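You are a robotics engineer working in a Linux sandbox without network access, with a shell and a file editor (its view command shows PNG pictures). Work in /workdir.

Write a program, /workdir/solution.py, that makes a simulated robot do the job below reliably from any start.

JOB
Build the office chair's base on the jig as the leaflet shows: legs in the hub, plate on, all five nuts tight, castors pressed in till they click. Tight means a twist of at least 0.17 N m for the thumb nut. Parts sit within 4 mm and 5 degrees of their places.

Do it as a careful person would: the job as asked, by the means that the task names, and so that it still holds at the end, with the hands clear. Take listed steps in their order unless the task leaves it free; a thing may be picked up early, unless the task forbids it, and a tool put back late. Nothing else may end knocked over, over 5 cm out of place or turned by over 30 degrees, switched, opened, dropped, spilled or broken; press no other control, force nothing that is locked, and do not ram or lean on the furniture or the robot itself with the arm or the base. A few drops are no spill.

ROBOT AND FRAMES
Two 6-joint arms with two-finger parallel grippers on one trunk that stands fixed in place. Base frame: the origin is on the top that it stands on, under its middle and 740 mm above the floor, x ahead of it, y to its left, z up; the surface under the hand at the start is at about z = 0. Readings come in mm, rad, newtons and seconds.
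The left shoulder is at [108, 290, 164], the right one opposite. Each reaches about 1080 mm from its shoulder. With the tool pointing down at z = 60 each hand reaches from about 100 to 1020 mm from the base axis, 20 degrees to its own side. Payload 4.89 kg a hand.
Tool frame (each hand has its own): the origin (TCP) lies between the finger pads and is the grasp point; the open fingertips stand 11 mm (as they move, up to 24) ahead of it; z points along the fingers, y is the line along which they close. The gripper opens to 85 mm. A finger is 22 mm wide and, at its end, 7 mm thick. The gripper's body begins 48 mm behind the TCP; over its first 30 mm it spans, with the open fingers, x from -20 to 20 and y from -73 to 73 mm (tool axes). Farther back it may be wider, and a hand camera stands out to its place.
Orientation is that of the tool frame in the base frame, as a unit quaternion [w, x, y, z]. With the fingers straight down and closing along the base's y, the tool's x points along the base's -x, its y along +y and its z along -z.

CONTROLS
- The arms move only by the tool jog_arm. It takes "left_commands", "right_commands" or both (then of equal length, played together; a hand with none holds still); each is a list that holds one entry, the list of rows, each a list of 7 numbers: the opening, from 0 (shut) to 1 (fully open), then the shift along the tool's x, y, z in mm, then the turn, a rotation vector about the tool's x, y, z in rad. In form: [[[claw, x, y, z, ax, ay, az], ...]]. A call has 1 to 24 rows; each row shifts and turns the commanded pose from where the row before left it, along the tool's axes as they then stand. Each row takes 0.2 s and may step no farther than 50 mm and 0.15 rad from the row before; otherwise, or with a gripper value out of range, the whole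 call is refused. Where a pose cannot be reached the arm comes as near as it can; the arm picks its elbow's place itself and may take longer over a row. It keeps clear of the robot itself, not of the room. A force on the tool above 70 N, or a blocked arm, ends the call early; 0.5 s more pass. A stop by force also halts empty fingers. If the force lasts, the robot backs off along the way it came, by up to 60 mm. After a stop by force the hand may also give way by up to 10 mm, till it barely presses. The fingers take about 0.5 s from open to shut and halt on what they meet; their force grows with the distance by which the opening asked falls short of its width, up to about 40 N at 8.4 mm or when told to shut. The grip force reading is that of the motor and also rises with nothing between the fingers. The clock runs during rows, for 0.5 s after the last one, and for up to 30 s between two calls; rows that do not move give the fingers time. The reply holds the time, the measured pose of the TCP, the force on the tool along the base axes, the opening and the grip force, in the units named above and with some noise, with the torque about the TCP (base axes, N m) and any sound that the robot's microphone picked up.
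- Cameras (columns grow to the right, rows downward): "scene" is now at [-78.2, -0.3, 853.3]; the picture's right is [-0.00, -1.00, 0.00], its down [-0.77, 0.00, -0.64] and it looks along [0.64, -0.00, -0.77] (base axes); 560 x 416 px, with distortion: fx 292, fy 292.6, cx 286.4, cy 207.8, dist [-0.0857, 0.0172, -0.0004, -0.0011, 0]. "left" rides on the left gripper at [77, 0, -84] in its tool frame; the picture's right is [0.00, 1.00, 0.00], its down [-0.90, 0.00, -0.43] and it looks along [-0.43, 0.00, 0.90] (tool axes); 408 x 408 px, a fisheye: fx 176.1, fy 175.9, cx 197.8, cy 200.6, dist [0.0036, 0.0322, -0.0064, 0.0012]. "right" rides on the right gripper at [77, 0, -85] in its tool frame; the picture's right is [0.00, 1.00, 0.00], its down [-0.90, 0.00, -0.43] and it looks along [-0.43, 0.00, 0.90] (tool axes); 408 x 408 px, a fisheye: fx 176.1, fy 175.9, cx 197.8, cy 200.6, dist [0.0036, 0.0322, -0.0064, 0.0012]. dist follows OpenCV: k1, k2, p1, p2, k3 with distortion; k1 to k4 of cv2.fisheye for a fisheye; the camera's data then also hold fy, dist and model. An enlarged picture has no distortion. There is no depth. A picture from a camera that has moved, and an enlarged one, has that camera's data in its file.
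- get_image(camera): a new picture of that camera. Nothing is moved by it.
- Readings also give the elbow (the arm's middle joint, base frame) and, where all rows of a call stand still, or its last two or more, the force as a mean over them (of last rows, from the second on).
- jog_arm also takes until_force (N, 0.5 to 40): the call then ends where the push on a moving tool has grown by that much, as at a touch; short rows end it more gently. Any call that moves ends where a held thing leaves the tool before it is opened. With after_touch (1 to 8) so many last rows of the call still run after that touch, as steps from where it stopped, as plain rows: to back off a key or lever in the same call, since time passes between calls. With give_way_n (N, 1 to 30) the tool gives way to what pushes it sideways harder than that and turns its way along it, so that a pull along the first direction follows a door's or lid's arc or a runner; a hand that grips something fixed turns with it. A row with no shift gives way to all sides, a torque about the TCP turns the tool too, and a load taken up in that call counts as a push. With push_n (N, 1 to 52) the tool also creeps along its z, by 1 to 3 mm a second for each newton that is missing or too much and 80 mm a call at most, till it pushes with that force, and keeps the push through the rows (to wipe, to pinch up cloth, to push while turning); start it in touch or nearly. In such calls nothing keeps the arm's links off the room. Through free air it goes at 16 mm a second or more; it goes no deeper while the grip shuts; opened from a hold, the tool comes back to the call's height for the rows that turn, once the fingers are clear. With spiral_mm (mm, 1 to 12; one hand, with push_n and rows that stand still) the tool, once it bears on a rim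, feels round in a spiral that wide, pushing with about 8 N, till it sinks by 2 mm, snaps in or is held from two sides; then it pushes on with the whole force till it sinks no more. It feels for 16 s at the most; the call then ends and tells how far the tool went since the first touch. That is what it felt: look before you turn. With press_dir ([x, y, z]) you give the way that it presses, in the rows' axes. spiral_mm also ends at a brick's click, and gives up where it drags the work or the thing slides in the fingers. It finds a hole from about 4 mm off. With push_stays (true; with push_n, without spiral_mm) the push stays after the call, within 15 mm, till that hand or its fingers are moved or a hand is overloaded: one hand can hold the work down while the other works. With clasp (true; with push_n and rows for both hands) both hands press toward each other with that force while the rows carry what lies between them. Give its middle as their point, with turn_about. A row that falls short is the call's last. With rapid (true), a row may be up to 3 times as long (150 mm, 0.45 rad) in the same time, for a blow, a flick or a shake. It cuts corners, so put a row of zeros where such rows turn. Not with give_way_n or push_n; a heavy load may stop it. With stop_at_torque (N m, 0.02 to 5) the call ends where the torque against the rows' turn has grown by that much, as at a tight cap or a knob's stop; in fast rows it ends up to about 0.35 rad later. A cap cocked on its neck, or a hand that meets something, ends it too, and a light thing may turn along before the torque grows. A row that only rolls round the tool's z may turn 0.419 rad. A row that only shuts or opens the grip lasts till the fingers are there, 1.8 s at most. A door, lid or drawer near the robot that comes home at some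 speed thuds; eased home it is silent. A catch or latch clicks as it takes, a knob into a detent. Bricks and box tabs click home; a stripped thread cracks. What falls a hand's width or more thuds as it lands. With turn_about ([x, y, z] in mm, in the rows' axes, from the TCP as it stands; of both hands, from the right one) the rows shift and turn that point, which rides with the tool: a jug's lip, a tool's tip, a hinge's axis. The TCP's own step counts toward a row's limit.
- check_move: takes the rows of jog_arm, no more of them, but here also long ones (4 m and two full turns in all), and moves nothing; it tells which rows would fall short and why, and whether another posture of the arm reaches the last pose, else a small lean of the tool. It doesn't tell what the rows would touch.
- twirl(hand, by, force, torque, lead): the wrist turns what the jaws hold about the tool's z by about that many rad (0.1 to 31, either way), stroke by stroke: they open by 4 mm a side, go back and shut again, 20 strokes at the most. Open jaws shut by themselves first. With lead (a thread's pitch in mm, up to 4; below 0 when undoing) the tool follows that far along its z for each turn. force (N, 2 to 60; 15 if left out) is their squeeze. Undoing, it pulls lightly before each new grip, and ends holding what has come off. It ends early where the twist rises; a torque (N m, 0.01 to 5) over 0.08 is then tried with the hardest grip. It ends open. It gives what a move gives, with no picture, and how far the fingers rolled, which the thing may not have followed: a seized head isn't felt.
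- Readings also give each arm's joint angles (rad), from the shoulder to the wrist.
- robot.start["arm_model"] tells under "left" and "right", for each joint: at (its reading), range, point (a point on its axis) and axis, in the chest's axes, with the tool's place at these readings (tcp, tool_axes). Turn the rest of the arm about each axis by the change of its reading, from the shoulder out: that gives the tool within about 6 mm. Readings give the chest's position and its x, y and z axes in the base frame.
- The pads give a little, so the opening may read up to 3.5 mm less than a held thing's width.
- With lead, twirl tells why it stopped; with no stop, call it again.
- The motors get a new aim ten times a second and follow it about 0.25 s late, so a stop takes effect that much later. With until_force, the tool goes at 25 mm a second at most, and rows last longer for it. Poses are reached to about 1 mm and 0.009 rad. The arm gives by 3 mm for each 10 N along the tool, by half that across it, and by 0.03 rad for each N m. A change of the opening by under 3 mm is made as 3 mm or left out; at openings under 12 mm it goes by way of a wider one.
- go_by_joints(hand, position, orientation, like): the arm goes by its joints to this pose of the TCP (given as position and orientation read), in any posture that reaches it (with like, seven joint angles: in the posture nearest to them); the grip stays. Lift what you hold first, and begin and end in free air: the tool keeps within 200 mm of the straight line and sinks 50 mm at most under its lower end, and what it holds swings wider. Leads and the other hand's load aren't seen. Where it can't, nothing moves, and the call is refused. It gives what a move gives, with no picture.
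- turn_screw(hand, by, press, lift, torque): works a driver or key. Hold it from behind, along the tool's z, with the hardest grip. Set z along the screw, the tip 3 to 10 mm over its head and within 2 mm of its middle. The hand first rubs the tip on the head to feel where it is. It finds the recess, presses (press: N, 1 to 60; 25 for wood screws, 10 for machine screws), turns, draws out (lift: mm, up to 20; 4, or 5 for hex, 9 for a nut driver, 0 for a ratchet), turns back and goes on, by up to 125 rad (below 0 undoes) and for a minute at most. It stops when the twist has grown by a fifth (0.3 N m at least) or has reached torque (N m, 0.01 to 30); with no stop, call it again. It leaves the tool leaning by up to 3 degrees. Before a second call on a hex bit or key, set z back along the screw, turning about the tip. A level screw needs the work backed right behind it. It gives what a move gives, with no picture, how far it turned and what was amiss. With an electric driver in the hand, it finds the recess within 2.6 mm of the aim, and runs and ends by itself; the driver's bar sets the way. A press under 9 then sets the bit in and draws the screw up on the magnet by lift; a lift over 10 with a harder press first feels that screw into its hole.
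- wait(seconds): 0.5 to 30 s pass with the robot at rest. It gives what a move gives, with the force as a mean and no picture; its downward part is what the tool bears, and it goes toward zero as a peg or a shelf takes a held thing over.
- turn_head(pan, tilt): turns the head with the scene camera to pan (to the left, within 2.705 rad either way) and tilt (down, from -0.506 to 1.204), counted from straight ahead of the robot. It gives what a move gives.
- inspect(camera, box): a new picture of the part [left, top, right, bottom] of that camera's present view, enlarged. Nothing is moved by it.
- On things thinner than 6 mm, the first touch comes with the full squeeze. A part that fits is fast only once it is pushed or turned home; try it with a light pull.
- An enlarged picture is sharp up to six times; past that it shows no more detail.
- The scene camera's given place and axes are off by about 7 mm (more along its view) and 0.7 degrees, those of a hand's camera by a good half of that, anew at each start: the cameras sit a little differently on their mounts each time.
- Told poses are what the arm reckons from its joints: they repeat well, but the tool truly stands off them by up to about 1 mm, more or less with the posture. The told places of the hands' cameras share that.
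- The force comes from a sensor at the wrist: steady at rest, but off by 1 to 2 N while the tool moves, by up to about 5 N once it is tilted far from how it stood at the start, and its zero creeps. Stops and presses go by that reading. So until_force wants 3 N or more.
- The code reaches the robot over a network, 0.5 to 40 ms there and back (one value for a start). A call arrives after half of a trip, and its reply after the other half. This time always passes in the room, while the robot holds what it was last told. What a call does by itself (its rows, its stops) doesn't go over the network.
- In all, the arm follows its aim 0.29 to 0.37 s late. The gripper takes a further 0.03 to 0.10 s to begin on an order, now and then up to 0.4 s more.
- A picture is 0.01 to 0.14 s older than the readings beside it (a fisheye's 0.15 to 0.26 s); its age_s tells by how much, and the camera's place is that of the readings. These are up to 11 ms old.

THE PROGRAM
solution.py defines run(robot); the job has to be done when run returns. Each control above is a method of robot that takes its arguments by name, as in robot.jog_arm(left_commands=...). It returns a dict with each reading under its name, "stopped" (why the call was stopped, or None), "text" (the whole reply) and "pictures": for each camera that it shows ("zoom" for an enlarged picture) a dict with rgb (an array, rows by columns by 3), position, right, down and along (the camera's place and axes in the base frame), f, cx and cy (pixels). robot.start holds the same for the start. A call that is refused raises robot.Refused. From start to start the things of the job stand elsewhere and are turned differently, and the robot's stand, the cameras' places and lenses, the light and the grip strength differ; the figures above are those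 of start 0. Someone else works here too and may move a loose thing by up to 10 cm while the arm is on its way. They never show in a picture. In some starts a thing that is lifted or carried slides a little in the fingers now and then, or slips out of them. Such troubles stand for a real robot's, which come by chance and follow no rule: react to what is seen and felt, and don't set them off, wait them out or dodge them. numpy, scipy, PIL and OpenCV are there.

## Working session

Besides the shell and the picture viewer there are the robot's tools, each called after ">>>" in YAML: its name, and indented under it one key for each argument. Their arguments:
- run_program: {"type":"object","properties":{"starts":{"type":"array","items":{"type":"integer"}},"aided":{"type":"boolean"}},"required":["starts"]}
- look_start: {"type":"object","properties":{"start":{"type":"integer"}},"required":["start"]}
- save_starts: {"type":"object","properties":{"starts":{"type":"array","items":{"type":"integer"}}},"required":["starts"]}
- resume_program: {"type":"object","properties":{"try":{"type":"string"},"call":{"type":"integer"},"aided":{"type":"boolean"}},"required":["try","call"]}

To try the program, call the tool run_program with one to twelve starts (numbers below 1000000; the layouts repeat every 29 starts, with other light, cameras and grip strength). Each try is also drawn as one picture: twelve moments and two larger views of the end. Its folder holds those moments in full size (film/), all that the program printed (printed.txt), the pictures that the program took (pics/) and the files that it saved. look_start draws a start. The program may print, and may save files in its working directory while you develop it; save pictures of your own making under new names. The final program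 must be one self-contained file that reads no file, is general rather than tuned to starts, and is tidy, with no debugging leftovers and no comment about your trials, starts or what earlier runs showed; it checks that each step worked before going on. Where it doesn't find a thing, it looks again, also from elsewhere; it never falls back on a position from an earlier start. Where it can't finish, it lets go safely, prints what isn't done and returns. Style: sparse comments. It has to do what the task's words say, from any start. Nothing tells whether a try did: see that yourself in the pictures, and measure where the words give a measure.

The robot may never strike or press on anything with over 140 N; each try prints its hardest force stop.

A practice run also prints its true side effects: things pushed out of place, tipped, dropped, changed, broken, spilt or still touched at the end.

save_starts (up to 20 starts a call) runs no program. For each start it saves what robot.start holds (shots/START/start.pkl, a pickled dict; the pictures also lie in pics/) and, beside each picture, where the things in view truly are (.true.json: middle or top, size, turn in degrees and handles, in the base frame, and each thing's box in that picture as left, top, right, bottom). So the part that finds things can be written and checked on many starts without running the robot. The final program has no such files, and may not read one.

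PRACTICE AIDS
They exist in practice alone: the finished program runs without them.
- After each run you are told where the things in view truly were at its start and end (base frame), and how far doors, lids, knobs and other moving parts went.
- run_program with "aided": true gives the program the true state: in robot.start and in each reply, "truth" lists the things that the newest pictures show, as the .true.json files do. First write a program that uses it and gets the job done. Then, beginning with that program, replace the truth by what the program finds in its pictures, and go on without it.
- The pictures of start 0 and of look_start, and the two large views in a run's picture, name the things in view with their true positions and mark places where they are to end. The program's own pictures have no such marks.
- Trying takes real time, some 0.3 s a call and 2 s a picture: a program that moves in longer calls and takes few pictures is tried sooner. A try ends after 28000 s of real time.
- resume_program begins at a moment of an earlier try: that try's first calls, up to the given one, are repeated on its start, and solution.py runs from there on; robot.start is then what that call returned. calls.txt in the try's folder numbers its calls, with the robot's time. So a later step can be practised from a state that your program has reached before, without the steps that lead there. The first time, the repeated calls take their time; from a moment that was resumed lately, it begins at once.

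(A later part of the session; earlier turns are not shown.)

>>> run_program:
  starts: [18,19,20,21,22,23,24,25,26,27,28]
  aided: false

```text
start 18: the program ran to its end; ended at 2107 s after 649 calls; force stops 0; side effects: none; picture: runs/049_start18/film.png
truly, at the start (base frame, mm): base leg middle [740.0, -506.0, 17.0], turned 90.0 degrees; base leg middle [660.0, -506.0, 17.0], turned 90.0 degrees; base leg middle [580.0, -506.0, 17.0], turned 90.0 degrees; base leg middle [500.0, -506.0, 17.0], turned 90.0 degrees; base leg middle [420.0, -506.0, 17.0], turned 90.0 degrees; clamp plate middle [773.0, 411.0, 9.0], turned -146.0 degrees; twin-wheel castor middle [816.0, 223.0, 24.0], turned -159.0 degrees; thumb nut middle [563.0, 315.0, 11.0], turned -148.0 degrees; twin-wheel castor middle [491.0, 129.0, 24.0], turned 118.0 degrees; thumb nut middle [584.0, 381.0, 11.0], turned 166.0 degrees; twin-wheel castor middle [796.0, 54.0, 24.0], turned 136.0 degrees; thumb nut middle [373.0, 137.0, 11.0], turned -119.0 degrees; twin-wheel castor middle [736.0, 146.0, 24.0], turned -149.0 degrees; thumb nut middle [239.0, 246.0, 11.0], turned -47.0 degrees; twin-wheel castor middle [384.0, -90.0, 24.0], turned -91.0 degrees; thumb nut middle [482.0, 357.0, 11.0], turned 103.0 degrees
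truly, at the end (base frame, mm): base leg middle [769.0, -105.0, 51.0], turned 0.0 degrees; base leg middle [491.0, -196.0, 51.0], turned -144.0 degrees; base leg middle [663.0, -252.0, 51.0], turned -72.0 degrees; base leg middle [490.0, -15.0, 51.0], turned 144.0 degrees; base leg middle [663.0, 41.0, 51.0], turned 72.0 degrees; clamp plate middle [615.0, -106.0, 71.0], turned 162.0 degrees; twin-wheel castor middle [887.0, -106.0, 102.0], turned 0.0 degrees; thumb nut middle [661.0, -71.0, 76.0], turned -37.0 degrees; twin-wheel castor middle [395.0, -266.0, 102.0], turned -144.0 degrees; thumb nut middle [597.0, -51.0, 76.0], turned -151.0 degrees; twin-wheel castor middle [700.0, 153.0, 102.0], turned 72.0 degrees; thumb nut middle [661.0, -139.0, 76.0], turned 66.0 degrees; twin-wheel castor middle [700.0, -364.0, 102.0], turned -72.0 degrees; thumb nut middle [597.0, -159.0, 76.0], turned 118.0 degrees; twin-wheel castor middle [394.0, 54.0, 102.0], turned 144.0 degrees; thumb nut middle [558.0, -105.0, 76.0], turned -130.0 degrees
thumb nut 2: the fingers did not close well on the thumb nut
The base is built.

start 19: the program ran to its end; ended at 2067 s after 654 calls; force stops 0; side effects: none; picture: runs/049_start19/film.png
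truly, at the start (base frame, mm): base leg middle [840.0, -306.0, 17.0], turned 90.0 degrees; base leg middle [760.0, -306.0, 17.0], turned 90.0 degrees; base leg middle [680.0, -306.0, 17.0], turned 90.0 degrees; base leg middle [600.0, -306.0, 17.0], turned 90.0 degrees; base leg middle [520.0, -306.0, 17.0], turned 90.0 degrees; clamp plate middle [872.0, 642.0, 9.0], turned 86.0 degrees; twin-wheel castor middle [945.0, 444.0, 24.0], turned 123.0 degrees; thumb nut middle [826.0, 337.0, 11.0], turned 28.0 degrees; twin-wheel castor middle [935.0, 320.0, 24.0], turned -43.0 degrees; thumb nut middle [575.0, 604.0, 11.0], turned 150.0 degrees; twin-wheel castor middle [665.0, 497.0, 24.0], turned -92.0 degrees; thumb nut middle [612.0, 682.0, 11.0], turned 120.0 degrees; twin-wheel castor middle [476.0, 331.0, 24.0], turned 131.0 degrees; thumb nut middle [547.0, 511.0, 11.0], turned -38.0 degrees; twin-wheel castor middle [410.0, 433.0, 24.0], turned 48.0 degrees; thumb nut middle [576.0, 333.0, 11.0], turned -103.0 degrees
truly, at the end (base frame, mm): base leg middle [870.0, 94.0, 51.0], turned 0.0 degrees; base leg middle [762.0, -52.0, 51.0], turned -72.0 degrees; base leg middle [590.0, 5.0, 51.0], turned -144.0 degrees; base leg middle [591.0, 186.0, 51.0], turned 144.0 degrees; base leg middle [762.0, 241.0, 51.0], turned 72.0 degrees; clamp plate middle [715.0, 95.0, 71.0], turned 89.0 degrees; twin-wheel castor middle [494.0, -64.0, 102.0], turned -144.0 degrees; thumb nut middle [761.0, 129.0, 76.0], turned 39.0 degrees; twin-wheel castor middle [799.0, 354.0, 102.0], turned 72.0 degrees; thumb nut middle [697.0, 149.0, 76.0], turned 22.0 degrees; twin-wheel castor middle [988.0, 94.0, 102.0], turned 0.0 degrees; thumb nut middle [761.0, 61.0, 76.0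], turned -83.0 degrees; twin-wheel castor middle [496.0, 256.0, 102.0], turned 144.0 degrees; thumb nut middle [697.0, 41.0, 76.0], turned 67.0 degrees; twin-wheel castor middle [798.0, -164.0, 102.0], turned -72.0 degrees; thumb nut middle [658.0, 95.0, 76.0], turned 133.0 degrees
The base is built.

start 20: the program ran to its end; ended at 2224 s after 733 calls; force stops 0; side effects: none; picture: runs/049_start20/film.png
truly, at the start (base frame, mm): base leg middle [790.0, -406.0, 17.0], turned 90.0 degrees; base leg middle [710.0, -406.0, 17.0], turned 90.0 degrees; base leg middle [630.0, -406.0, 17.0], turned 90.0 degrees; base leg middle [550.0, -406.0, 17.0], turned 90.0 degrees; base leg middle [470.0, -406.0, 17.0], turned 90.0 degrees; clamp plate middle [693.0, 482.0, 9.0], turned -177.0 degrees; twin-wheel castor middle [885.0, 342.0, 24.0], turned -113.0 degrees; thumb nut middle [439.0, 477.0, 11.0], turned 8.0 degrees; twin-wheel castor middle [902.0, 170.0, 24.0], turned 21.0 degrees; thumb nut middle [364.0, 322.0, 11.0], turned -117.0 degrees; twin-wheel castor middle [777.0, 268.0, 24.0], turned -99.0 degrees; thumb nut middle [521.0, 268.0, 11.0], turned 24.0 degrees; twin-wheel castor middle [452.0, 547.0, 24.0], turned 73.0 degrees; thumb nut middle [565.0, 419.0, 11.0], turned -140.0 degrees; twin-wheel castor middle [409.0, 399.0, 24.0], turned -127.0 degrees; thumb nut middle [455.0, 215.0, 11.0], turned 124.0 degrees
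truly, at the end (base frame, mm): base leg middle [540.0, -96.0, 51.0], turned -144.0 degrees; base leg middle [714.0, 141.0, 51.0], turned 71.0 degrees; base leg middle [541.0, 86.0, 51.0], turned 144.0 degrees; base leg middle [820.0, -5.0, 51.0], turned 0.0 degrees; base leg middle [712.0, -152.0, 51.0], turned -72.0 degrees; clamp plate middle [665.0, -4.0, 71.0], turned -126.0 degrees; twin-wheel castor middle [938.0, -5.0, 102.0], turned 0.0 degrees; thumb nut middle [647.0, -59.0, 75.0], turned -83.0 degrees; twin-wheel castor middle [445.0, 155.0, 102.0], turned 144.0 degrees; thumb nut middle [647.0, 49.0, 76.0], turned -68.0 degrees; twin-wheel castor middle [749.0, -264.0, 102.0], turned -72.0 degrees; thumb nut middle [711.0, 28.0, 76.0], turned 124.0 degrees; twin-wheel castor middle [752.0, 253.0, 102.0], turned 72.0 degrees; thumb nut middle [608.0, -5.0, 75.0], turned -134.0 degrees; twin-wheel castor middle [445.0, -166.0, 102.0], turned -144.0 degrees; thumb nut middle [711.0, -39.0, 76.0], turned -158.0 degrees
leg 4: the leg does not lie in its seat
thumb nut 1: the left arm was stopped: stopped in row 14 (left hand): the held thing left the tool; the commanded pose is now the measured one
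castor 3: the left hand has lost its load
castor 3: the castor has rolled between the fingers
castor 5: the left arm was stopped: stopped in row 10 (left hand): the held thing left the tool; the commanded pose is now the measured one
The base is built.

start 21: the program ran to its end; ended at 2177 s after 631 calls; force stops 0; side effects: none; picture: runs/049_start21/film.png
truly, at the start (base frame, mm): base leg middle [740.0, -456.0, 17.0], turned 90.0 degrees; base leg middle [660.0, -456.0, 17.0], turned 90.0 degrees; base leg middle [580.0, -456.0, 17.0], turned 90.0 degrees; base leg middle [500.0, -456.0, 17.0], turned 90.0 degrees; base leg middle [420.0, -456.0, 17.0], turned 90.0 degrees; clamp plate middle [801.0, 471.0, 9.0], turned -76.0 degrees; twin-wheel castor middle [445.0, 226.0, 24.0], turned 28.0 degrees; thumb nut middle [838.0, 181.0, 11.0], turned -74.0 degrees; twin-wheel castor middle [630.0, 211.0, 24.0], turned 121.0 degrees; thumb nut middle [650.0, 357.0, 11.0], turned -60.0 degrees; twin-wheel castor middle [636.0, 514.0, 24.0], turned 57.0 degrees; thumb nut middle [832.0, 237.0, 11.0], turned -160.0 degrees; twin-wheel castor middle [742.0, 191.0, 24.0], turned 48.0 degrees; thumb nut middle [676.0, 434.0, 11.0], turned 42.0 degrees; twin-wheel castor middle [535.0, 201.0, 24.0], turned -167.0 degrees; thumb nut middle [527.0, 427.0, 11.0], turned 49.0 degrees
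truly, at the end (base frame, mm): base leg middle [663.0, 91.0, 51.0], turned 72.0 degrees; base leg middle [490.0, 36.0, 51.0], turned 144.0 degrees; base leg middle [769.0, -54.0, 51.0], turned 1.0 degrees; base leg middle [490.0, -145.0, 51.0], turned -144.0 degrees; base leg middle [663.0, -201.0, 51.0], turned -72.0 degrees; clamp plate middle [615.0, -55.0, 71.0], turned -126.0 degrees; twin-wheel castor middle [887.0, -53.0, 102.0], turned 0.0 degrees; thumb nut middle [597.0, -109.0, 76.0], turned 65.0 degrees; twin-wheel castor middle [394.0, 106.0, 102.0], turned 144.0 degrees; thumb nut middle [661.0, -21.0, 76.0], turned 85.0 degrees; twin-wheel castor middle [699.0, 204.0, 102.0], turned 72.0 degrees; thumb nut middle [597.0, -1.0, 76.0], turned -13.0 degrees; twin-wheel castor middle [394.0, -214.0, 102.0], turned -144.0 degrees; thumb nut middle [661.0, -89.0, 76.0], turned 141.0 degrees; twin-wheel castor middle [700.0, -313.0, 102.0], turned -72.0 degrees; thumb nut middle [558.0, -55.0, 76.0], turned 43.0 degrees
The base is built.

start 22: the program ran to its end; ended at 2114 s after 648 calls; force stops 0; side effects: none; picture: runs/049_start22/film.png
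truly, at the start (base frame, mm): base leg middle [890.0, -406.0, 17.0], turned 90.0 degrees; base leg middle [810.0, -406.0, 17.0], turned 90.0 degrees; base leg middle [730.0, -406.0, 17.0], turned 90.0 degrees; base leg middle [650.0, -406.0, 17.0], turned 90.0 degrees; base leg middle [570.0, -406.0, 17.0], turned 90.0 degrees; clamp plate middle [909.0, 535.0, 9.0], turned -82.0 degrees; twin-wheel castor middle [989.0, 345.0, 24.0], turned 52.0 degrees; thumb nut middle [793.0, 253.0, 11.0], turned -5.0 degrees; twin-wheel castor middle [709.0, 195.0, 27.0], turned -75.0 degrees; thumb nut middle [893.0, 254.0, 11.0], turned -35.0 degrees; twin-wheel castor middle [629.0, 511.0, 24.0], turned 57.0 degrees; thumb nut middle [701.0, 287.0, 11.0], turned -116.0 degrees; twin-wheel castor middle [512.0, 472.0, 24.0], turned 8.0 degrees; thumb nut middle [387.0, 308.0, 11.0], turned -107.0 degrees; twin-wheel castor middle [735.0, 403.0, 24.0], turned 81.0 degrees; thumb nut middle [592.0, 206.0, 11.0], turned -63.0 degrees
truly, at the end (base frame, mm): base leg middle [640.0, -95.0, 51.0], turned -144.0 degrees; base leg middle [813.0, -151.0, 51.0], turned -72.0 degrees; base leg middle [919.0, -5.0, 51.0], turned 0.0 degrees; base leg middle [641.0, 86.0, 51.0], turned 144.0 degrees; base leg middle [813.0, 142.0, 51.0], turned 72.0 degrees; clamp plate middle [765.0, -4.0, 71.0], turned -126.0 degrees; twin-wheel castor middle [545.0, 155.0, 102.0], turned 144.0 degrees; thumb nut middle [747.0, -59.0, 76.0], turned -110.0 degrees; twin-wheel castor middle [1037.0, -4.0, 102.0], turned 0.0 degrees; thumb nut middle [708.0, -5.0, 76.0], turned -80.0 degrees; twin-wheel castor middle [849.0, 254.0, 102.0], turned 71.0 degrees; thumb nut middle [747.0, 49.0,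 76.0], turned 40.0 degrees; twin-wheel castor middle [850.0, -263.0, 102.0], turned -72.0 degrees; thumb nut middle [811.0, -39.0, 76.0], turned 150.0 degrees; twin-wheel castor middle [545.0, -164.0, 102.0], turned -144.0 degrees; thumb nut middle [811.0, 29.0, 76.0], turned -142.0 degrees
The base is built.

start 23: the program ran to its end; ended at 1903 s after 576 calls; force stops 0; side effects: none; picture: runs/049_start23/film.png
truly, at the start (base frame, mm): base leg middle [740.0, -456.0, 17.0], turned 90.0 degrees; base leg middle [660.0, -456.0, 17.0], turned 90.0 degrees; base leg middle [580.0, -456.0, 17.0], turned 90.0 degrees; base leg middle [500.0, -456.0, 17.0], turned 90.0 degrees; base leg middle [420.0, -456.0, 17.0], turned 90.0 degrees; clamp plate middle [736.0, 467.0, 9.0], turned 134.0 degrees; twin-wheel castor middle [693.0, 375.0, 25.0], turned -32.0 degrees; thumb nut middle [846.0, 148.0, 11.0], turned 75.0 degrees; twin-wheel castor middle [537.0, 123.0, 27.0], turned -77.0 degrees; thumb nut middle [763.0, 193.0, 11.0], turned 119.0 degrees; twin-wheel castor middle [413.0, 206.0, 24.0], turned -44.0 degrees; thumb nut middle [496.0, 338.0, 11.0], turned -115.0 degrees; twin-wheel castor middle [321.0, 334.0, 24.0], turned 79.0 degrees; thumb nut middle [699.0, 205.0, 11.0], turned -40.0 degrees; twin-wheel castor middle [526.0, 234.0, 24.0], turned 53.0 degrees; thumb nut middle [501.0, 477.0, 11.0], turned -177.0 degrees
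truly, at the end (base frame, mm): base leg middle [663.0, -201.0, 51.0], turned -72.0 degrees; base leg middle [491.0, -146.0, 51.0], turned -144.0 degrees; base leg middle [491.0, 36.0, 51.0], turned 144.0 degrees; base leg middle [769.0, -54.0, 51.0], turned 0.0 degrees; base leg middle [663.0, 91.0, 51.0], turned 72.0 degrees; clamp plate middle [614.0, -55.0, 71.0], turned -54.0 degrees; twin-wheel castor middle [699.0, 203.0, 102.0], turned 72.0 degrees; thumb nut middle [661.0, -89.0, 76.0], turned -40.0 degrees; twin-wheel castor middle [700.0, -314.0, 102.0], turned -72.0 degrees; thumb nut middle [661.0, -22.0, 76.0], turned -33.0 degrees; twin-wheel castor middle [395.0, -216.0, 102.0], turned -144.0 degrees; thumb nut middle [558.0, -55.0, 76.0], turned -170.0 degrees; twin-wheel castor middle [887.0, -53.0, 102.0], turned 2.0 degrees; thumb nut middle [597.0, -109.0, 76.0], turned -111.0 degrees; twin-wheel castor middle [395.0, 106.0, 102.0], turned 144.0 degrees; thumb nut middle [597.0, -1.0, 76.0], turned -40.0 degrees
The base is built.

start 24: the program ran to its end; ended at 2151 s after 693 calls; force stops 0; side effects: none; picture: runs/049_start24/film.png
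truly, at the start (base frame, mm): base leg middle [790.0, -456.0, 17.0], turned 90.0 degrees; base leg middle [710.0, -456.0, 17.0], turned 90.0 degrees; base leg middle [630.0, -456.0, 17.0], turned 90.0 degrees; base leg middle [550.0, -456.0, 17.0], turned 90.0 degrees; base leg middle [470.0, -456.0, 17.0], turned 90.0 degrees; clamp plate middle [747.0, 418.0, 9.0], turned -63.0 degrees; twin-wheel castor middle [702.0, 337.0, 25.0], turned 40.0 degrees; thumb nut middle [598.0, 500.0, 11.0], turned -105.0 degrees; twin-wheel castor middle [765.0, 227.0, 24.0], turned 33.0 degrees; thumb nut middle [604.0, 449.0, 11.0], turned -25.0 degrees; twin-wheel castor middle [858.0, 133.0, 24.0], turned 90.0 degrees; thumb nut middle [636.0, 217.0, 11.0], turned -178.0 degrees; twin-wheel castor middle [547.0, 265.0, 41.0], turned 65.0 degrees; thumb nut middle [566.0, 186.0, 11.0], turned -98.0 degrees; twin-wheel castor middle [493.0, 372.0, 24.0], turned 36.0 degrees; thumb nut middle [521.0, 165.0, 11.0], turned 159.0 degrees
truly, at the end (base frame, mm): base leg middle [713.0, -203.0, 51.0], turned -72.0 degrees; base leg middle [713.0, 91.0, 51.0], turned 72.0 degrees; base leg middle [540.0, -145.0, 51.0], turned -144.0 degrees; base leg middle [541.0, 36.0, 51.0], turned 144.0 degrees; base leg middle [819.0, -56.0, 51.0], turned 0.0 degrees; clamp plate middle [666.0, -55.0, 70.0], turned -54.0 degrees; twin-wheel castor middle [446.0, 106.0, 102.0], turned 144.0 degrees; thumb nut middle [647.0, -1.0, 75.0], turned 147.0 degrees; twin-wheel castor middle [750.0, -315.0, 102.0], turned -72.0 degrees; thumb nut middle [647.0, -109.0, 75.0], turned 22.0 degrees; twin-wheel castor middle [444.0, -214.0, 102.0], turned -144.0 degrees; thumb nut middle [608.0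, -55.0, 75.0], turned 91.0 degrees; twin-wheel castor middle [937.0, -56.0, 102.0], turned 0.0 degrees; thumb nut middle [711.0, -89.0, 75.0], turned 51.0 degrees; twin-wheel castor middle [751.0, 203.0, 102.0], turned 72.0 degrees; thumb nut middle [711.0, -22.0, 75.0], turned -95.0 degrees
leg 5: the leg does not go into its seat
thumb nut 4: the fingers did not close well on the thumb nut
castor 1: the castor has rolled between the fingers
The base is built.

start 25: the program ran to its end; ended at 2164 s after 678 calls; force stops 0; side effects: none; picture: runs/049_start25/film.png
truly, at the start (base frame, mm): base leg middle [890.0, -406.0, 17.0], turned 90.0 degrees; base leg middle [810.0, -406.0, 17.0], turned 90.0 degrees; base leg middle [730.0, -406.0, 17.0], turned 90.0 degrees; base leg middle [650.0, -406.0, 17.0], turned 90.0 degrees; base leg middle [570.0, -406.0, 17.0], turned 90.0 degrees; clamp plate middle [902.0, 545.0, 9.0], turned -97.0 degrees; twin-wheel castor middle [957.0, 157.0, 24.0], turned -179.0 degrees; thumb nut middle [726.0, 251.0, 11.0], turned 51.0 degrees; twin-wheel castor middle [882.0, 273.0, 24.0], turned -131.0 degrees; thumb nut middle [638.0, 480.0, 11.0], turned -174.0 degrees; twin-wheel castor middle [871.0, 417.0, 24.0], turned 88.0 degrees; thumb nut middle [969.0, 339.0, 11.0], turned -10.0 degrees; twin-wheel castor middle [550.0, 470.0, 24.0], turned 50.0 degrees; thumb nut middle [627.0, 191.0, 11.0], turned 112.0 degrees; twin-wheel castor middle [420.0, 260.0, 24.0], turned -76.0 degrees; thumb nut middle [791.0, 556.0, 11.0], turned -5.0 degrees
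truly, at the end (base frame, mm): base leg middle [641.0, -97.0, 51.0], turned -143.0 degrees; base leg middle [920.0, -6.0, 51.0], turned 0.0 degrees; base leg middle [813.0, -152.0, 51.0], turned -72.0 degrees; base leg middle [640.0, 85.0, 51.0], turned 144.0 degrees; base leg middle [814.0, 141.0, 51.0], turned 71.0 degrees; clamp plate middle [765.0, -5.0, 71.0], turned -54.0 degrees; twin-wheel castor middle [852.0, 253.0, 102.0], turned 72.0 degrees; thumb nut middle [708.0, -5.0, 76.0], turned -170.0 degrees; twin-wheel castor middle [1038.0, -7.0, 102.0], turned -1.0 degrees; thumb nut middle [747.0, 49.0, 76.0], turned -172.0 degrees; twin-wheel castor middle [546.0, -167.0, 102.0], turned -144.0 degrees; thumb nut middle [811.0, -39.0, 76.0], turned 159.0 degrees; twin-wheel castor middle [850.0, -264.0, 102.0], turned -72.0 degrees; thumb nut middle [811.0, 29.0, 76.0], turned -126.0 degrees; twin-wheel castor middle [545.0, 155.0, 102.0], turned 144.0 degrees; thumb nut middle [747.0, -59.0, 76.0], turned 109.0 degrees
The base is built.

start 26: the program ran to its end; ended at 2243 s after 712 calls; force stops 0; side effects: none; picture: runs/049_start26/film.png
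truly, at the start (base frame, mm): base leg middle [740.0, -406.0, 17.0], turned 90.0 degrees; base leg middle [660.0, -406.0, 17.0], turned 90.0 degrees; base leg middle [580.0, -406.0, 17.0], turned 90.0 degrees; base leg middle [500.0, -406.0, 17.0], turned 90.0 degrees; base leg middle [420.0, -406.0, 17.0], turned 90.0 degrees; clamp plate middle [767.0, 526.0, 9.0], turned 159.0 degrees; twin-wheel castor middle [790.0, 222.0, 24.0], turned -63.0 degrees; thumb nut middle [550.0, 258.0, 11.0], turned 161.0 degrees; twin-wheel castor middle [463.0, 237.0, 24.0], turned 100.0 degrees; thumb nut middle [353.0, 344.0, 11.0], turned 177.0 degrees; twin-wheel castor middle [258.0, 340.0, 24.0], turned -93.0 degrees; thumb nut middle [268.0, 271.0, 11.0], turned -19.0 degrees; twin-wheel castor middle [587.0, 435.0, 24.0], turned 50.0 degrees; thumb nut middle [668.0, 396.0, 11.0], turned -122.0 degrees; twin-wheel castor middle [474.0, 484.0, 24.0], turned 90.0 degrees; thumb nut middle [314.0, 435.0, 11.0], turned 74.0 degrees
truly, at the end (base frame, mm): base leg middle [662.0, -152.0, 51.0], turned -72.0 degrees; base leg middle [663.0, 142.0, 51.0], turned 72.0 degrees; base leg middle [490.0, 86.0, 51.0], turned 144.0 degrees; base leg middle [490.0, -95.0, 51.0], turned -144.0 degrees; base leg middle [770.0, -5.0, 51.0], turned 0.0 degrees; clamp plate middle [615.0, -5.0, 71.0], turned -54.0 degrees; twin-wheel castor middle [394.0, 155.0, 102.0], turned 144.0 degrees; thumb nut middle [661.0, 29.0, 76.0], turned 138.0 degrees; twin-wheel castor middle [700.0, 254.0, 102.0], turned 72.0 degrees; thumb nut middle [661.0, -39.0, 76.0], turned -60.0 degrees; twin-wheel castor middle [395.0, -165.0, 102.0], turned -144.0 degrees; thumb nut middle [597.0, -59.0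, 75.0], turned -3.0 degrees; twin-wheel castor middle [698.0, -264.0, 102.0], turned -71.0 degrees; thumb nut middle [558.0, -5.0, 76.0], turned -126.0 degrees; twin-wheel castor middle [888.0, -5.0, 102.0], turned 0.0 degrees; thumb nut middle [597.0, 49.0, 76.0], turned -38.0 degrees
castor 1: the castor has rolled between the fingers
castor 4: the left hand has lost its load
castor 5: the left arm was stopped: stopped in row 12 (left hand): the held thing left the tool; the commanded pose is now the measured one
The base is built.

start 27: the program ran to its end; ended at 1884 s after 567 calls; force stops 0; side effects: none; picture: runs/049_start27/film.png
truly, at the start (base frame, mm): base leg middle [740.0, -456.0, 17.0], turned 90.0 degrees; base leg middle [660.0, -456.0, 17.0], turned 90.0 degrees; base leg middle [580.0, -456.0, 17.0], turned 90.0 degrees; base leg middle [500.0, -456.0, 17.0], turned 90.0 degrees; base leg middle [420.0, -456.0, 17.0], turned 90.0 degrees; clamp plate middle [807.0, 433.0, 9.0], turned -178.0 degrees; twin-wheel castor middle [736.0, 260.0, 41.0], turned 94.0 degrees; thumb nut middle [830.0, 224.0, 11.0], turned -180.0 degrees; twin-wheel castor middle [508.0, 334.0, 24.0], turned 58.0 degrees; thumb nut middle [675.0, 518.0, 11.0], turned -163.0 degrees; twin-wheel castor middle [333.0, 457.0, 24.0], turned 96.0 degrees; thumb nut middle [597.0, 363.0, 11.0], turned 116.0 degrees; twin-wheel castor middle [455.0, 208.0, 24.0], turned -50.0 degrees; thumb nut middle [435.0, 497.0, 11.0], turned 97.0 degrees; twin-wheel castor middle [279.0, 306.0, 24.0], turned 81.0 degrees; thumb nut middle [591.0, 515.0, 11.0], turned -89.0 degrees
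truly, at the end (base frame, mm): base leg middle [663.0, -202.0, 51.0], turned -72.0 degrees; base leg middle [663.0, 91.0, 51.0], turned 72.0 degrees; base leg middle [490.0, 35.0, 51.0], turned 144.0 degrees; base leg middle [490.0, -146.0, 51.0], turned -144.0 degrees; base leg middle [769.0, -56.0, 51.0], turned 0.0 degrees; clamp plate middle [615.0, -54.0, 71.0], turned 162.0 degrees; twin-wheel castor middle [699.0, -315.0, 102.0], turned -72.0 degrees; thumb nut middle [661.0, -22.0, 76.0], turned 145.0 degrees; twin-wheel castor middle [394.0, 104.0, 102.0], turned 144.0 degrees; thumb nut middle [661.0, -89.0, 76.0], turned -69.0 degrees; twin-wheel castor middle [700.0, 203.0, 102.0], turned 72.0 degrees; thumb nut middle [558.0, -55.0, 76.0], turned 149.0 degrees; twin-wheel castor middle [394.0, -215.0, 102.0], turned -144.0 degrees; thumb nut middle [597.0, -1.0, 76.0], turned 148.0 degrees; twin-wheel castor middle [887.0, -56.0, 102.0], turned -1.0 degrees; thumb nut middle [597.0, -109.0, 76.0], turned 172.0 degrees
thumb nut 1: the fingers did not close well on the thumb nut
The base is built.

start 28: the program ran to its end; ended at 2050 s after 612 calls; force stops 0; side effects: none; picture: runs/049_start28/film.png
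truly, at the start (base frame, mm): base leg middle [740.0, -306.0, 17.0], turned 90.0 degrees; base leg middle [660.0, -306.0, 17.0], turned 90.0 degrees; base leg middle [580.0, -306.0, 17.0], turned 90.0 degrees; base leg middle [500.0, -306.0, 17.0], turned 90.0 degrees; base leg middle [420.0, -306.0, 17.0], turned 90.0 degrees; clamp plate middle [790.0, 571.0, 9.0], turned -80.0 degrees; twin-wheel castor middle [528.0, 330.0, 24.0], turned 174.0 degrees; thumb nut middle [469.0, 645.0, 11.0], turned -64.0 degrees; twin-wheel castor middle [710.0, 369.0, 24.0], turned -129.0 degrees; thumb nut middle [610.0, 513.0, 11.0], turned -26.0 degrees; twin-wheel castor middle [822.0, 361.0, 24.0], turned 156.0 degrees; thumb nut middle [263.0, 320.0, 11.0], turned -128.0 degrees; twin-wheel castor middle [427.0, 315.0, 24.0], turned 134.0 degrees; thumb nut middle [484.0, 536.0, 11.0], turned -41.0 degrees; twin-wheel castor middle [273.0, 510.0, 24.0], turned 67.0 degrees; thumb nut middle [551.0, 550.0, 11.0], turned -63.0 degrees
truly, at the end (base frame, mm): base leg middle [663.0, -52.0, 51.0], turned -72.0 degrees; base leg middle [490.0, 185.0, 51.0], turned 144.0 degrees; base leg middle [770.0, 95.0, 51.0], turned 0.0 degrees; base leg middle [490.0, 3.0, 51.0], turned -144.0 degrees; base leg middle [662.0, 241.0, 51.0], turned 72.0 degrees; clamp plate middle [616.0, 95.0, 71.0], turned -126.0 degrees; twin-wheel castor middle [888.0, 94.0, 102.0], turned 0.0 degrees; thumb nut middle [661.0, 128.0, 76.0], turned 97.0 degrees; twin-wheel castor middle [395.0, -67.0, 102.0], turned -144.0 degrees; thumb nut middle [661.0, 61.0, 76.0], turned 4.0 degrees; twin-wheel castor middle [394.0, 254.0, 102.0], turned 144.0 degrees; thumb nut middle [597.0, 41.0,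 76.0], turned 118.0 degrees; twin-wheel castor middle [699.0, 354.0, 102.0], turned 72.0 degrees; thumb nut middle [558.0, 95.0, 76.0], turned -31.0 degrees; twin-wheel castor middle [700.0, -164.0, 102.0], turned -72.0 degrees; thumb nut middle [597.0, 149.0, 76.0], turned 164.0 degrees
The base is built.
```

```bash
cd /workdir/runs; ls 049_start18; cat 049_start18/printed.txt | head -20; head -5 049_start18/calls.txt; for s in 18 24 27; do echo == $s; grep -n -i "twirl" 049_start$s/calls.txt | cut -c1-200 | head -20; done
```

```text
calls.txt
film
film.png
pics
printed.txt
solution.py
thumb nut 2: the fingers did not close well on the thumb nut
The base is built.
1 3.6 s jog_arm
2 6.1 s jog_arm
3 6.2 s get_image
4 8.1 s jog_arm
5 11.3 s jog_arm
== 18
269:269 711.6 s twirl
270:270 778.3 s twirl
317:317 920.3 s twirl
318:318 987.5 s twirl
353:353 1124.9 s twirl
354:354 1186.3 s twirl
355:355 1208.0 s twirl
389:389 1327.6 s twirl
390:390 1387.5 s twirl
391:391 1408.7 s twirl
425:425 1526.4 s twirl
426:426 1592.8 s twirl
== 24
276:276 688.8 s twirl
277:277 754.3 s twirl
309:309 871.8 s twirl
310:310 946.1 s twirl
342:342 1060.8 s twirl
343:343 1124.6 s twirl
390:390 1268.5 s twirl
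391:391 1328.0 s twirl
392:392 1349.8 s twirl
426:426 1468.3 s twirl
427:427 1534.3 s twirl
== 27
247:247 595.2 s twirl
248:248 655.8 s twirl
249:249 679.5 s twirl
280:280 794.3 s twirl
281:281 854.4 s twirl
282:282 878.8 s twirl
314:314 997.1 s twirl
315:315 1058.9 s twirl
316:316 1081.9 s twirl
349:349 1201.1 s twirl
350:350 1262.5 s twirl
351:351 1285.5 s twirl
384:384 1405.8 s twirl
385:385 1472.9 s twirl
```

View /workdir/runs/049_start20/film.png

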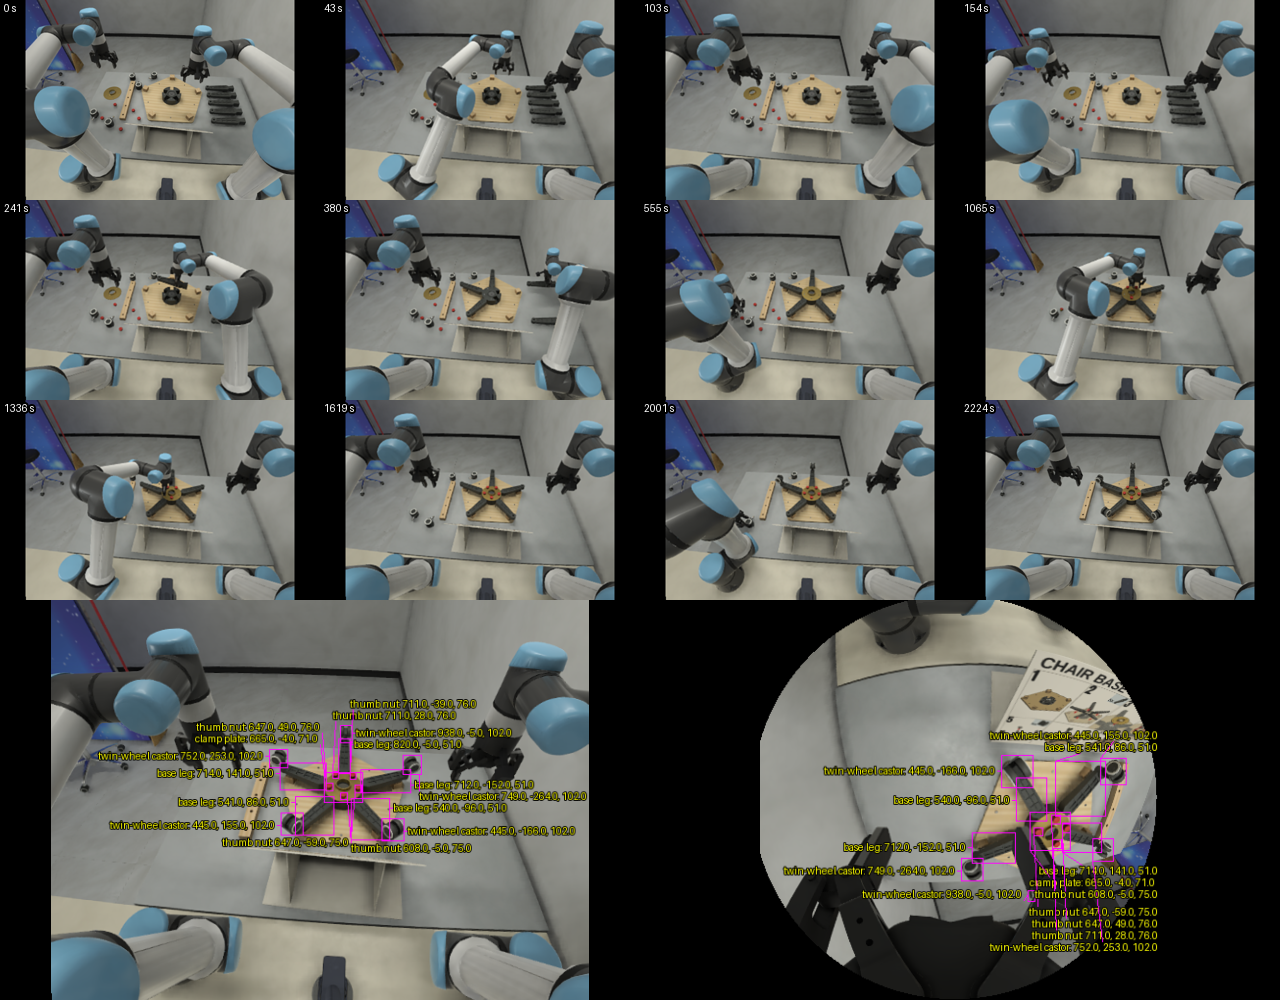

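```bash
cd /workdir/dev; sed -n 280,395p src/h_job.py
```

```text
    def twirl(self, arm, angle):
        """Turns the nut between the fingers until it resists or has made this angle; gives why it stopped."""
        rolled, stopped = 0.0, None
        while not stopped and rolled < abs(angle) - 1:
            reply = self.bench.call("twirl", hand=arm.side, by=float(np.sign(angle) * min(31, abs(angle) - rolled)),
                                    lead=float(np.sign(angle)), torque=TORQUE if angle > 0 else 2 * TORQUE)
            rolled, stopped = rolled + max(abs(reply.get("fingers rolled", 0)), 1), reply["stopped"]
        arm.aim = arm.pose
        arm.grip(24 + PLAY)
        arm.back_off()
        return stopped or ""

    def tighten(self, nut, seat):
        """Runs the nut down its stud to the torque, and sees that it has come down on the plate."""
        bench = self.bench
        nut.pose = seat @ shift(z=np.clip((inv(seat) @ nut.pose)[2, 3], 0, THREAD)) @ turn("z", heading(inv(seat) @ nut.pose))
        grasps = [grasp for grasp in GRASPS[NUT] if lean(grasp.pose) > 179 and grasp.cost < 1]
        costs = [awkwardness(arm, NUT, [nut.pose], grasps, without(bench.things, nut))[0]
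                 + norm(arm.solve(nut.pose @ np.array([grasp.pose for grasp in grasps]))[0] - arm.joints, axis=1) / 4
                 for arm in bench.arms]
        k, g = np.unravel_index(np.argmin(costs), np.shape(costs))
        if costs[k][g] == np.inf:
            raise Trouble("no hand gets straight over the thumb nut")
        arm = bench.arms[k]
        self.approach(arm, nut, grasps[g])
        above = nut.pose @ grasps[g].pose @ shift(z=-BACK)
        stopped = self.twirl(arm, 2 * np.pi * (THREAD + 2.5))
        arm.travel(above)
        picture = arm.picture(nut.centre, NUT.radius + 10)
        nut.pose, share, _ = likeliest([fit(NUT, nut.pose @ shift(z=-drop) @ turn("z", angle), [picture], (0.3, 0.3, 2, 0.5, 0.5, 8),
                                            (2, 1.2, 0.8), bench.around(nut)) for drop in (0, 2.5, 5) for angle in (0, 15, 30)])
        if "torque" not in stopped or share < SURE:
            raise Trouble("the thumb nut did not come tight")
        if (inv(seat) @ nut.pose)[2, 3] > THREAD / 2:
            self.approach(arm, nut, min(grasps, key=lambda grasp: apart(nut.pose @ grasp.pose, above)[1]))
            self.twirl(arm, -2 * np.pi * (THREAD / 2 + 1))
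            raise Trouble("the thumb nut stuck above the plate")

    def drag(self, arm, tool, step):
        """Presses the shut fingertips on a thing and draws it along."""
        arm.claw = 0.0
        arm.travel(tool @ shift(z=-BACK / 2))
        arm.line(shift(z=4) @ tool)
        if arm.line(shift(z=-12) @ tool, stride=1.5, until_force=3):
            arm.press(6, between(arm.aim, shift(*step) @ arm.aim, np.linspace(0, 1, int(norm(step) / 4))[1:]))
        arm.line(shift(z=8) @ arm.aim)
        arm.back_off()

    def measure_leaflet(self):
        bench, pictures = self.bench, []
        for arm, y in ((bench.right, -80), (bench.left, 80)):
            if arm.regard(carry(bench.leaflet.pose, (50, y, 0)), 520):
                pictures.append(arm.picture())
        if pictures:
            bench.find_leaflet(pictures)

    def leaflet_move(self, goal):
        bench = self.bench
        stops = [Place(pose) for pose in between(bench.leaflet.pose, goal, (0.3, 0.5, 0.7))]
        return plan(bench.arms, bench.things, [bench.leaflet], [Place(goal)], stops, Counter())

    def slide_leaflet(self, goal):
        for _ in range(4):
            cost, leaflet, arm, grasp, place = self.leaflet_move(goal)
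            if cost == np.inf:
                raise Trouble("the leaflet is out of reach")
            self.take(arm, leaflet, grasp)
            for pose in (shift(z=4) @ leaflet.pose, shift(z=4) @ place.pose, place.pose):
                if arm.line(pose @ grasp.pose, stride=5, until_force=8):
                    break
            arm.let_go()
            self.measure_leaflet()
            if apart(leaflet.pose, goal)[0] < 15:
                return
        raise Trouble("the leaflet did not slide to where it should")


# ---------------------------------------------------------------- the job

SWIVEL_COST = 40.0
ATTEMPTS, ROUNDS, PATIENCE = 4, 3, 1800
SWEEPS = [(0, 0, 0), (80, 60, 30), (-40, -80, 15), (0, 0, 45)]


class Job(Hands):
    def __init__(self, robot):
        super().__init__(robot)
        self.dislikes, self.move, self.leaflet_home = Counter(), None, None
        self.misses, self.deadline = 0, np.inf
        self.steps = [("finding the jig", self.get_bearings)]
        self.steps += [(f"leg {n}", self.fit_leg, FIFTHS[k]) for n, k in enumerate((1, 2, 0, 3, 4), 1)]
        self.steps += [("clamp plate", self.fit_plate)]
        self.steps += [(f"thumb nut {n}", self.fit_nut, FIFTHS[k]) for n, k in enumerate((0, 2, 4, 1, 3), 1)]
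        self.steps += [(f"castor {n}", self.fit_castor, FIFTHS[k]) for n, k in enumerate((0, 4, 1, 3, 2), 1)]

    def get_bearings(self):
        bench = self.bench
        bench.find_jig()
        self.measure_leaflet()
        for arm in bench.arms:
            bench.calibrate(arm)
        self.measure_leaflet()
        self.leaflet_home = bench.leaflet.pose
        for x, y in ((-30, -400), (-20, 170), (-200, 380), (100, 400)):
            self.look_at(carry(bench.jig.pose, (x, y, 0)), 380)
        self.look_for(KINDS.values(), carry(bench.jig.pose, (0, -400 if bench.missing(LEGS) else 400, 0)))

    def look_for(self, kinds, point):
        """Goes over the table, outward from a point, until no part of these kinds is missing; after a miss, with other views."""
        bench, (x, y, tilt) = self.bench, SWEEPS[self.misses % len(SWEEPS)]
        spots = sorted(carry(bench.jig.pose, box((-330, -90, 150), range(-480, 481, 240), [0]) + (x, y, 0)), key=lambda spot: norm(spot - point))
        while spots and any(bench.missing(kind) for kind in kinds):
            self.look_at(spots.pop(0), 340, tilt)
        self.misses += any(bench.missing(kind) for kind in kinds)
```

```bash
cd /workdir/runs; sed -n 270,300p 049_start18/calls.txt | tr '\n' ';'; echo; ls 049_start18/pics | grep png | awk -F_ '$1>268 && $1<300' | tr '\n' ' '; echo; grep -h -i "twirl" 046_start*/log.txt | cut -c1-260 | sed -n 1,8p
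```

```text
270 778.3 s twirl;271 779.8 s jog_arm;272 781.8 s jog_arm;273 785.5 s jog_arm;274 785.5 s inspect;275 791.5 s jog_arm;276 791.5 s get_image;277 791.7 s inspect;278 794.2 s jog_arm;279 794.2 s inspect;280 799.9 s jog_arm;281 800.0 s inspect;282 803.0 s jog_arm;283 804.1 s jog_arm;284 805.2 s jog_arm;285 807.2 s jog_arm;286 809.7 s jog_arm;287 809.8 s get_image;288 810.1 s inspect;289 813.9 s jog_arm;290 814.0 s get_image;291 814.2 s inspect;292 817.3 s jog_arm;293 818.5 s jog_arm;294 818.6 s inspect;295 823.6 s jog_arm;296 823.6 s inspect;297 826.5 s jog_arm;298 827.5 s jog_arm;299 830.2 s jog_arm;300 835.7 s jog_arm;
270_zoom.png 277_zoom.png 282_zoom.png 285_left.png 286_zoom.png 289_zoom.png 291_zoom.png 299_zoom.png 
    #275 t=668.5 twirl {'hand': 'left', 'by': 31.0, 'lead': 1.0, 'torque': 0.26} p=[660.7, -22.2, 98.9] F=[0.4, 0.3, 0.3] w=35.5 g=0.0 ['fingers rolled: 19.024', 'strokes: 7']
    #276 t=736.9 twirl {'hand': 'left', 'by': 29.98484539600077, 'lead': 1.0, 'torque': 0.26} p=[661.1, -22.0, 97.5] F=[0.3, 0.2, -0.4] w=36.0 g=0.0 ['fingers rolled: 14.8', 'strokes: 7', 'stopped: the twist at the wrist rose to the torque asked for']
    #308 t=852.5 twirl {'hand': 'left', 'by': 31.0, 'lead': 1.0, 'torque': 0.26} p=[558.2, -56.0, 100.3] F=[-0.1, -0.1, -0.2] w=34.0 g=0.1 ['fingers rolled: 18.326', 'strokes: 7']
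    #309 t=914.6 twirl {'hand': 'left', 'by': 30.682845396000772, 'lead': 1.0, 'torque': 0.26} p=[558.2, -55.9, 98.8] F=[0.1, -0.3, -0.3] w=34.0 g=0.1 ['fingers rolled: 15.708', 'strokes: 6']
    #310 t=934.3 twirl {'hand': 'left', 'by': 14.974845396000774, 'lead': 1.0, 'torque': 0.26} p=[558.1, -56.1, 98.6] F=[0.3, -0.1, -0.2] w=34.5 g=0.2 ['fingers rolled: 0.0', 'strokes: 2', 'stopped: the twist at the wrist rose to the torque asked for']
    #357 t=1072.0 twirl {'hand': 'left', 'by': 31.0, 'lead': 1.0, 'torque': 0.26} p=[661.2, -89.2, 101.2] F=[0.2, -0.2, 0.1] w=34.5 g=0.0 ['fingers rolled: 17.977', 'strokes: 7']
    #358 t=1132.6 twirl {'hand': 'left', 'by': 31.0, 'lead': 1.0, 'torque': 0.26} p=[660.5, -89.4, 99.2] F=[0.2, 0.0, 0.0] w=34.5 g=0.0 ['fingers rolled: 15.708', 'strokes: 6']
    #359 t=1155.0 twirl {'hand': 'left', 'by': 15.32384539600077, 'lead': 1.0, 'torque': 0.26} p=[660.5, -89.4, 99.3] F=[0.1, -0.3, 0.2] w=34.5 g=0.1 ['fingers rolled: 0.576', 'strokes: 2', 'stopped: the twist at the wrist rose to the torque asked for']
```

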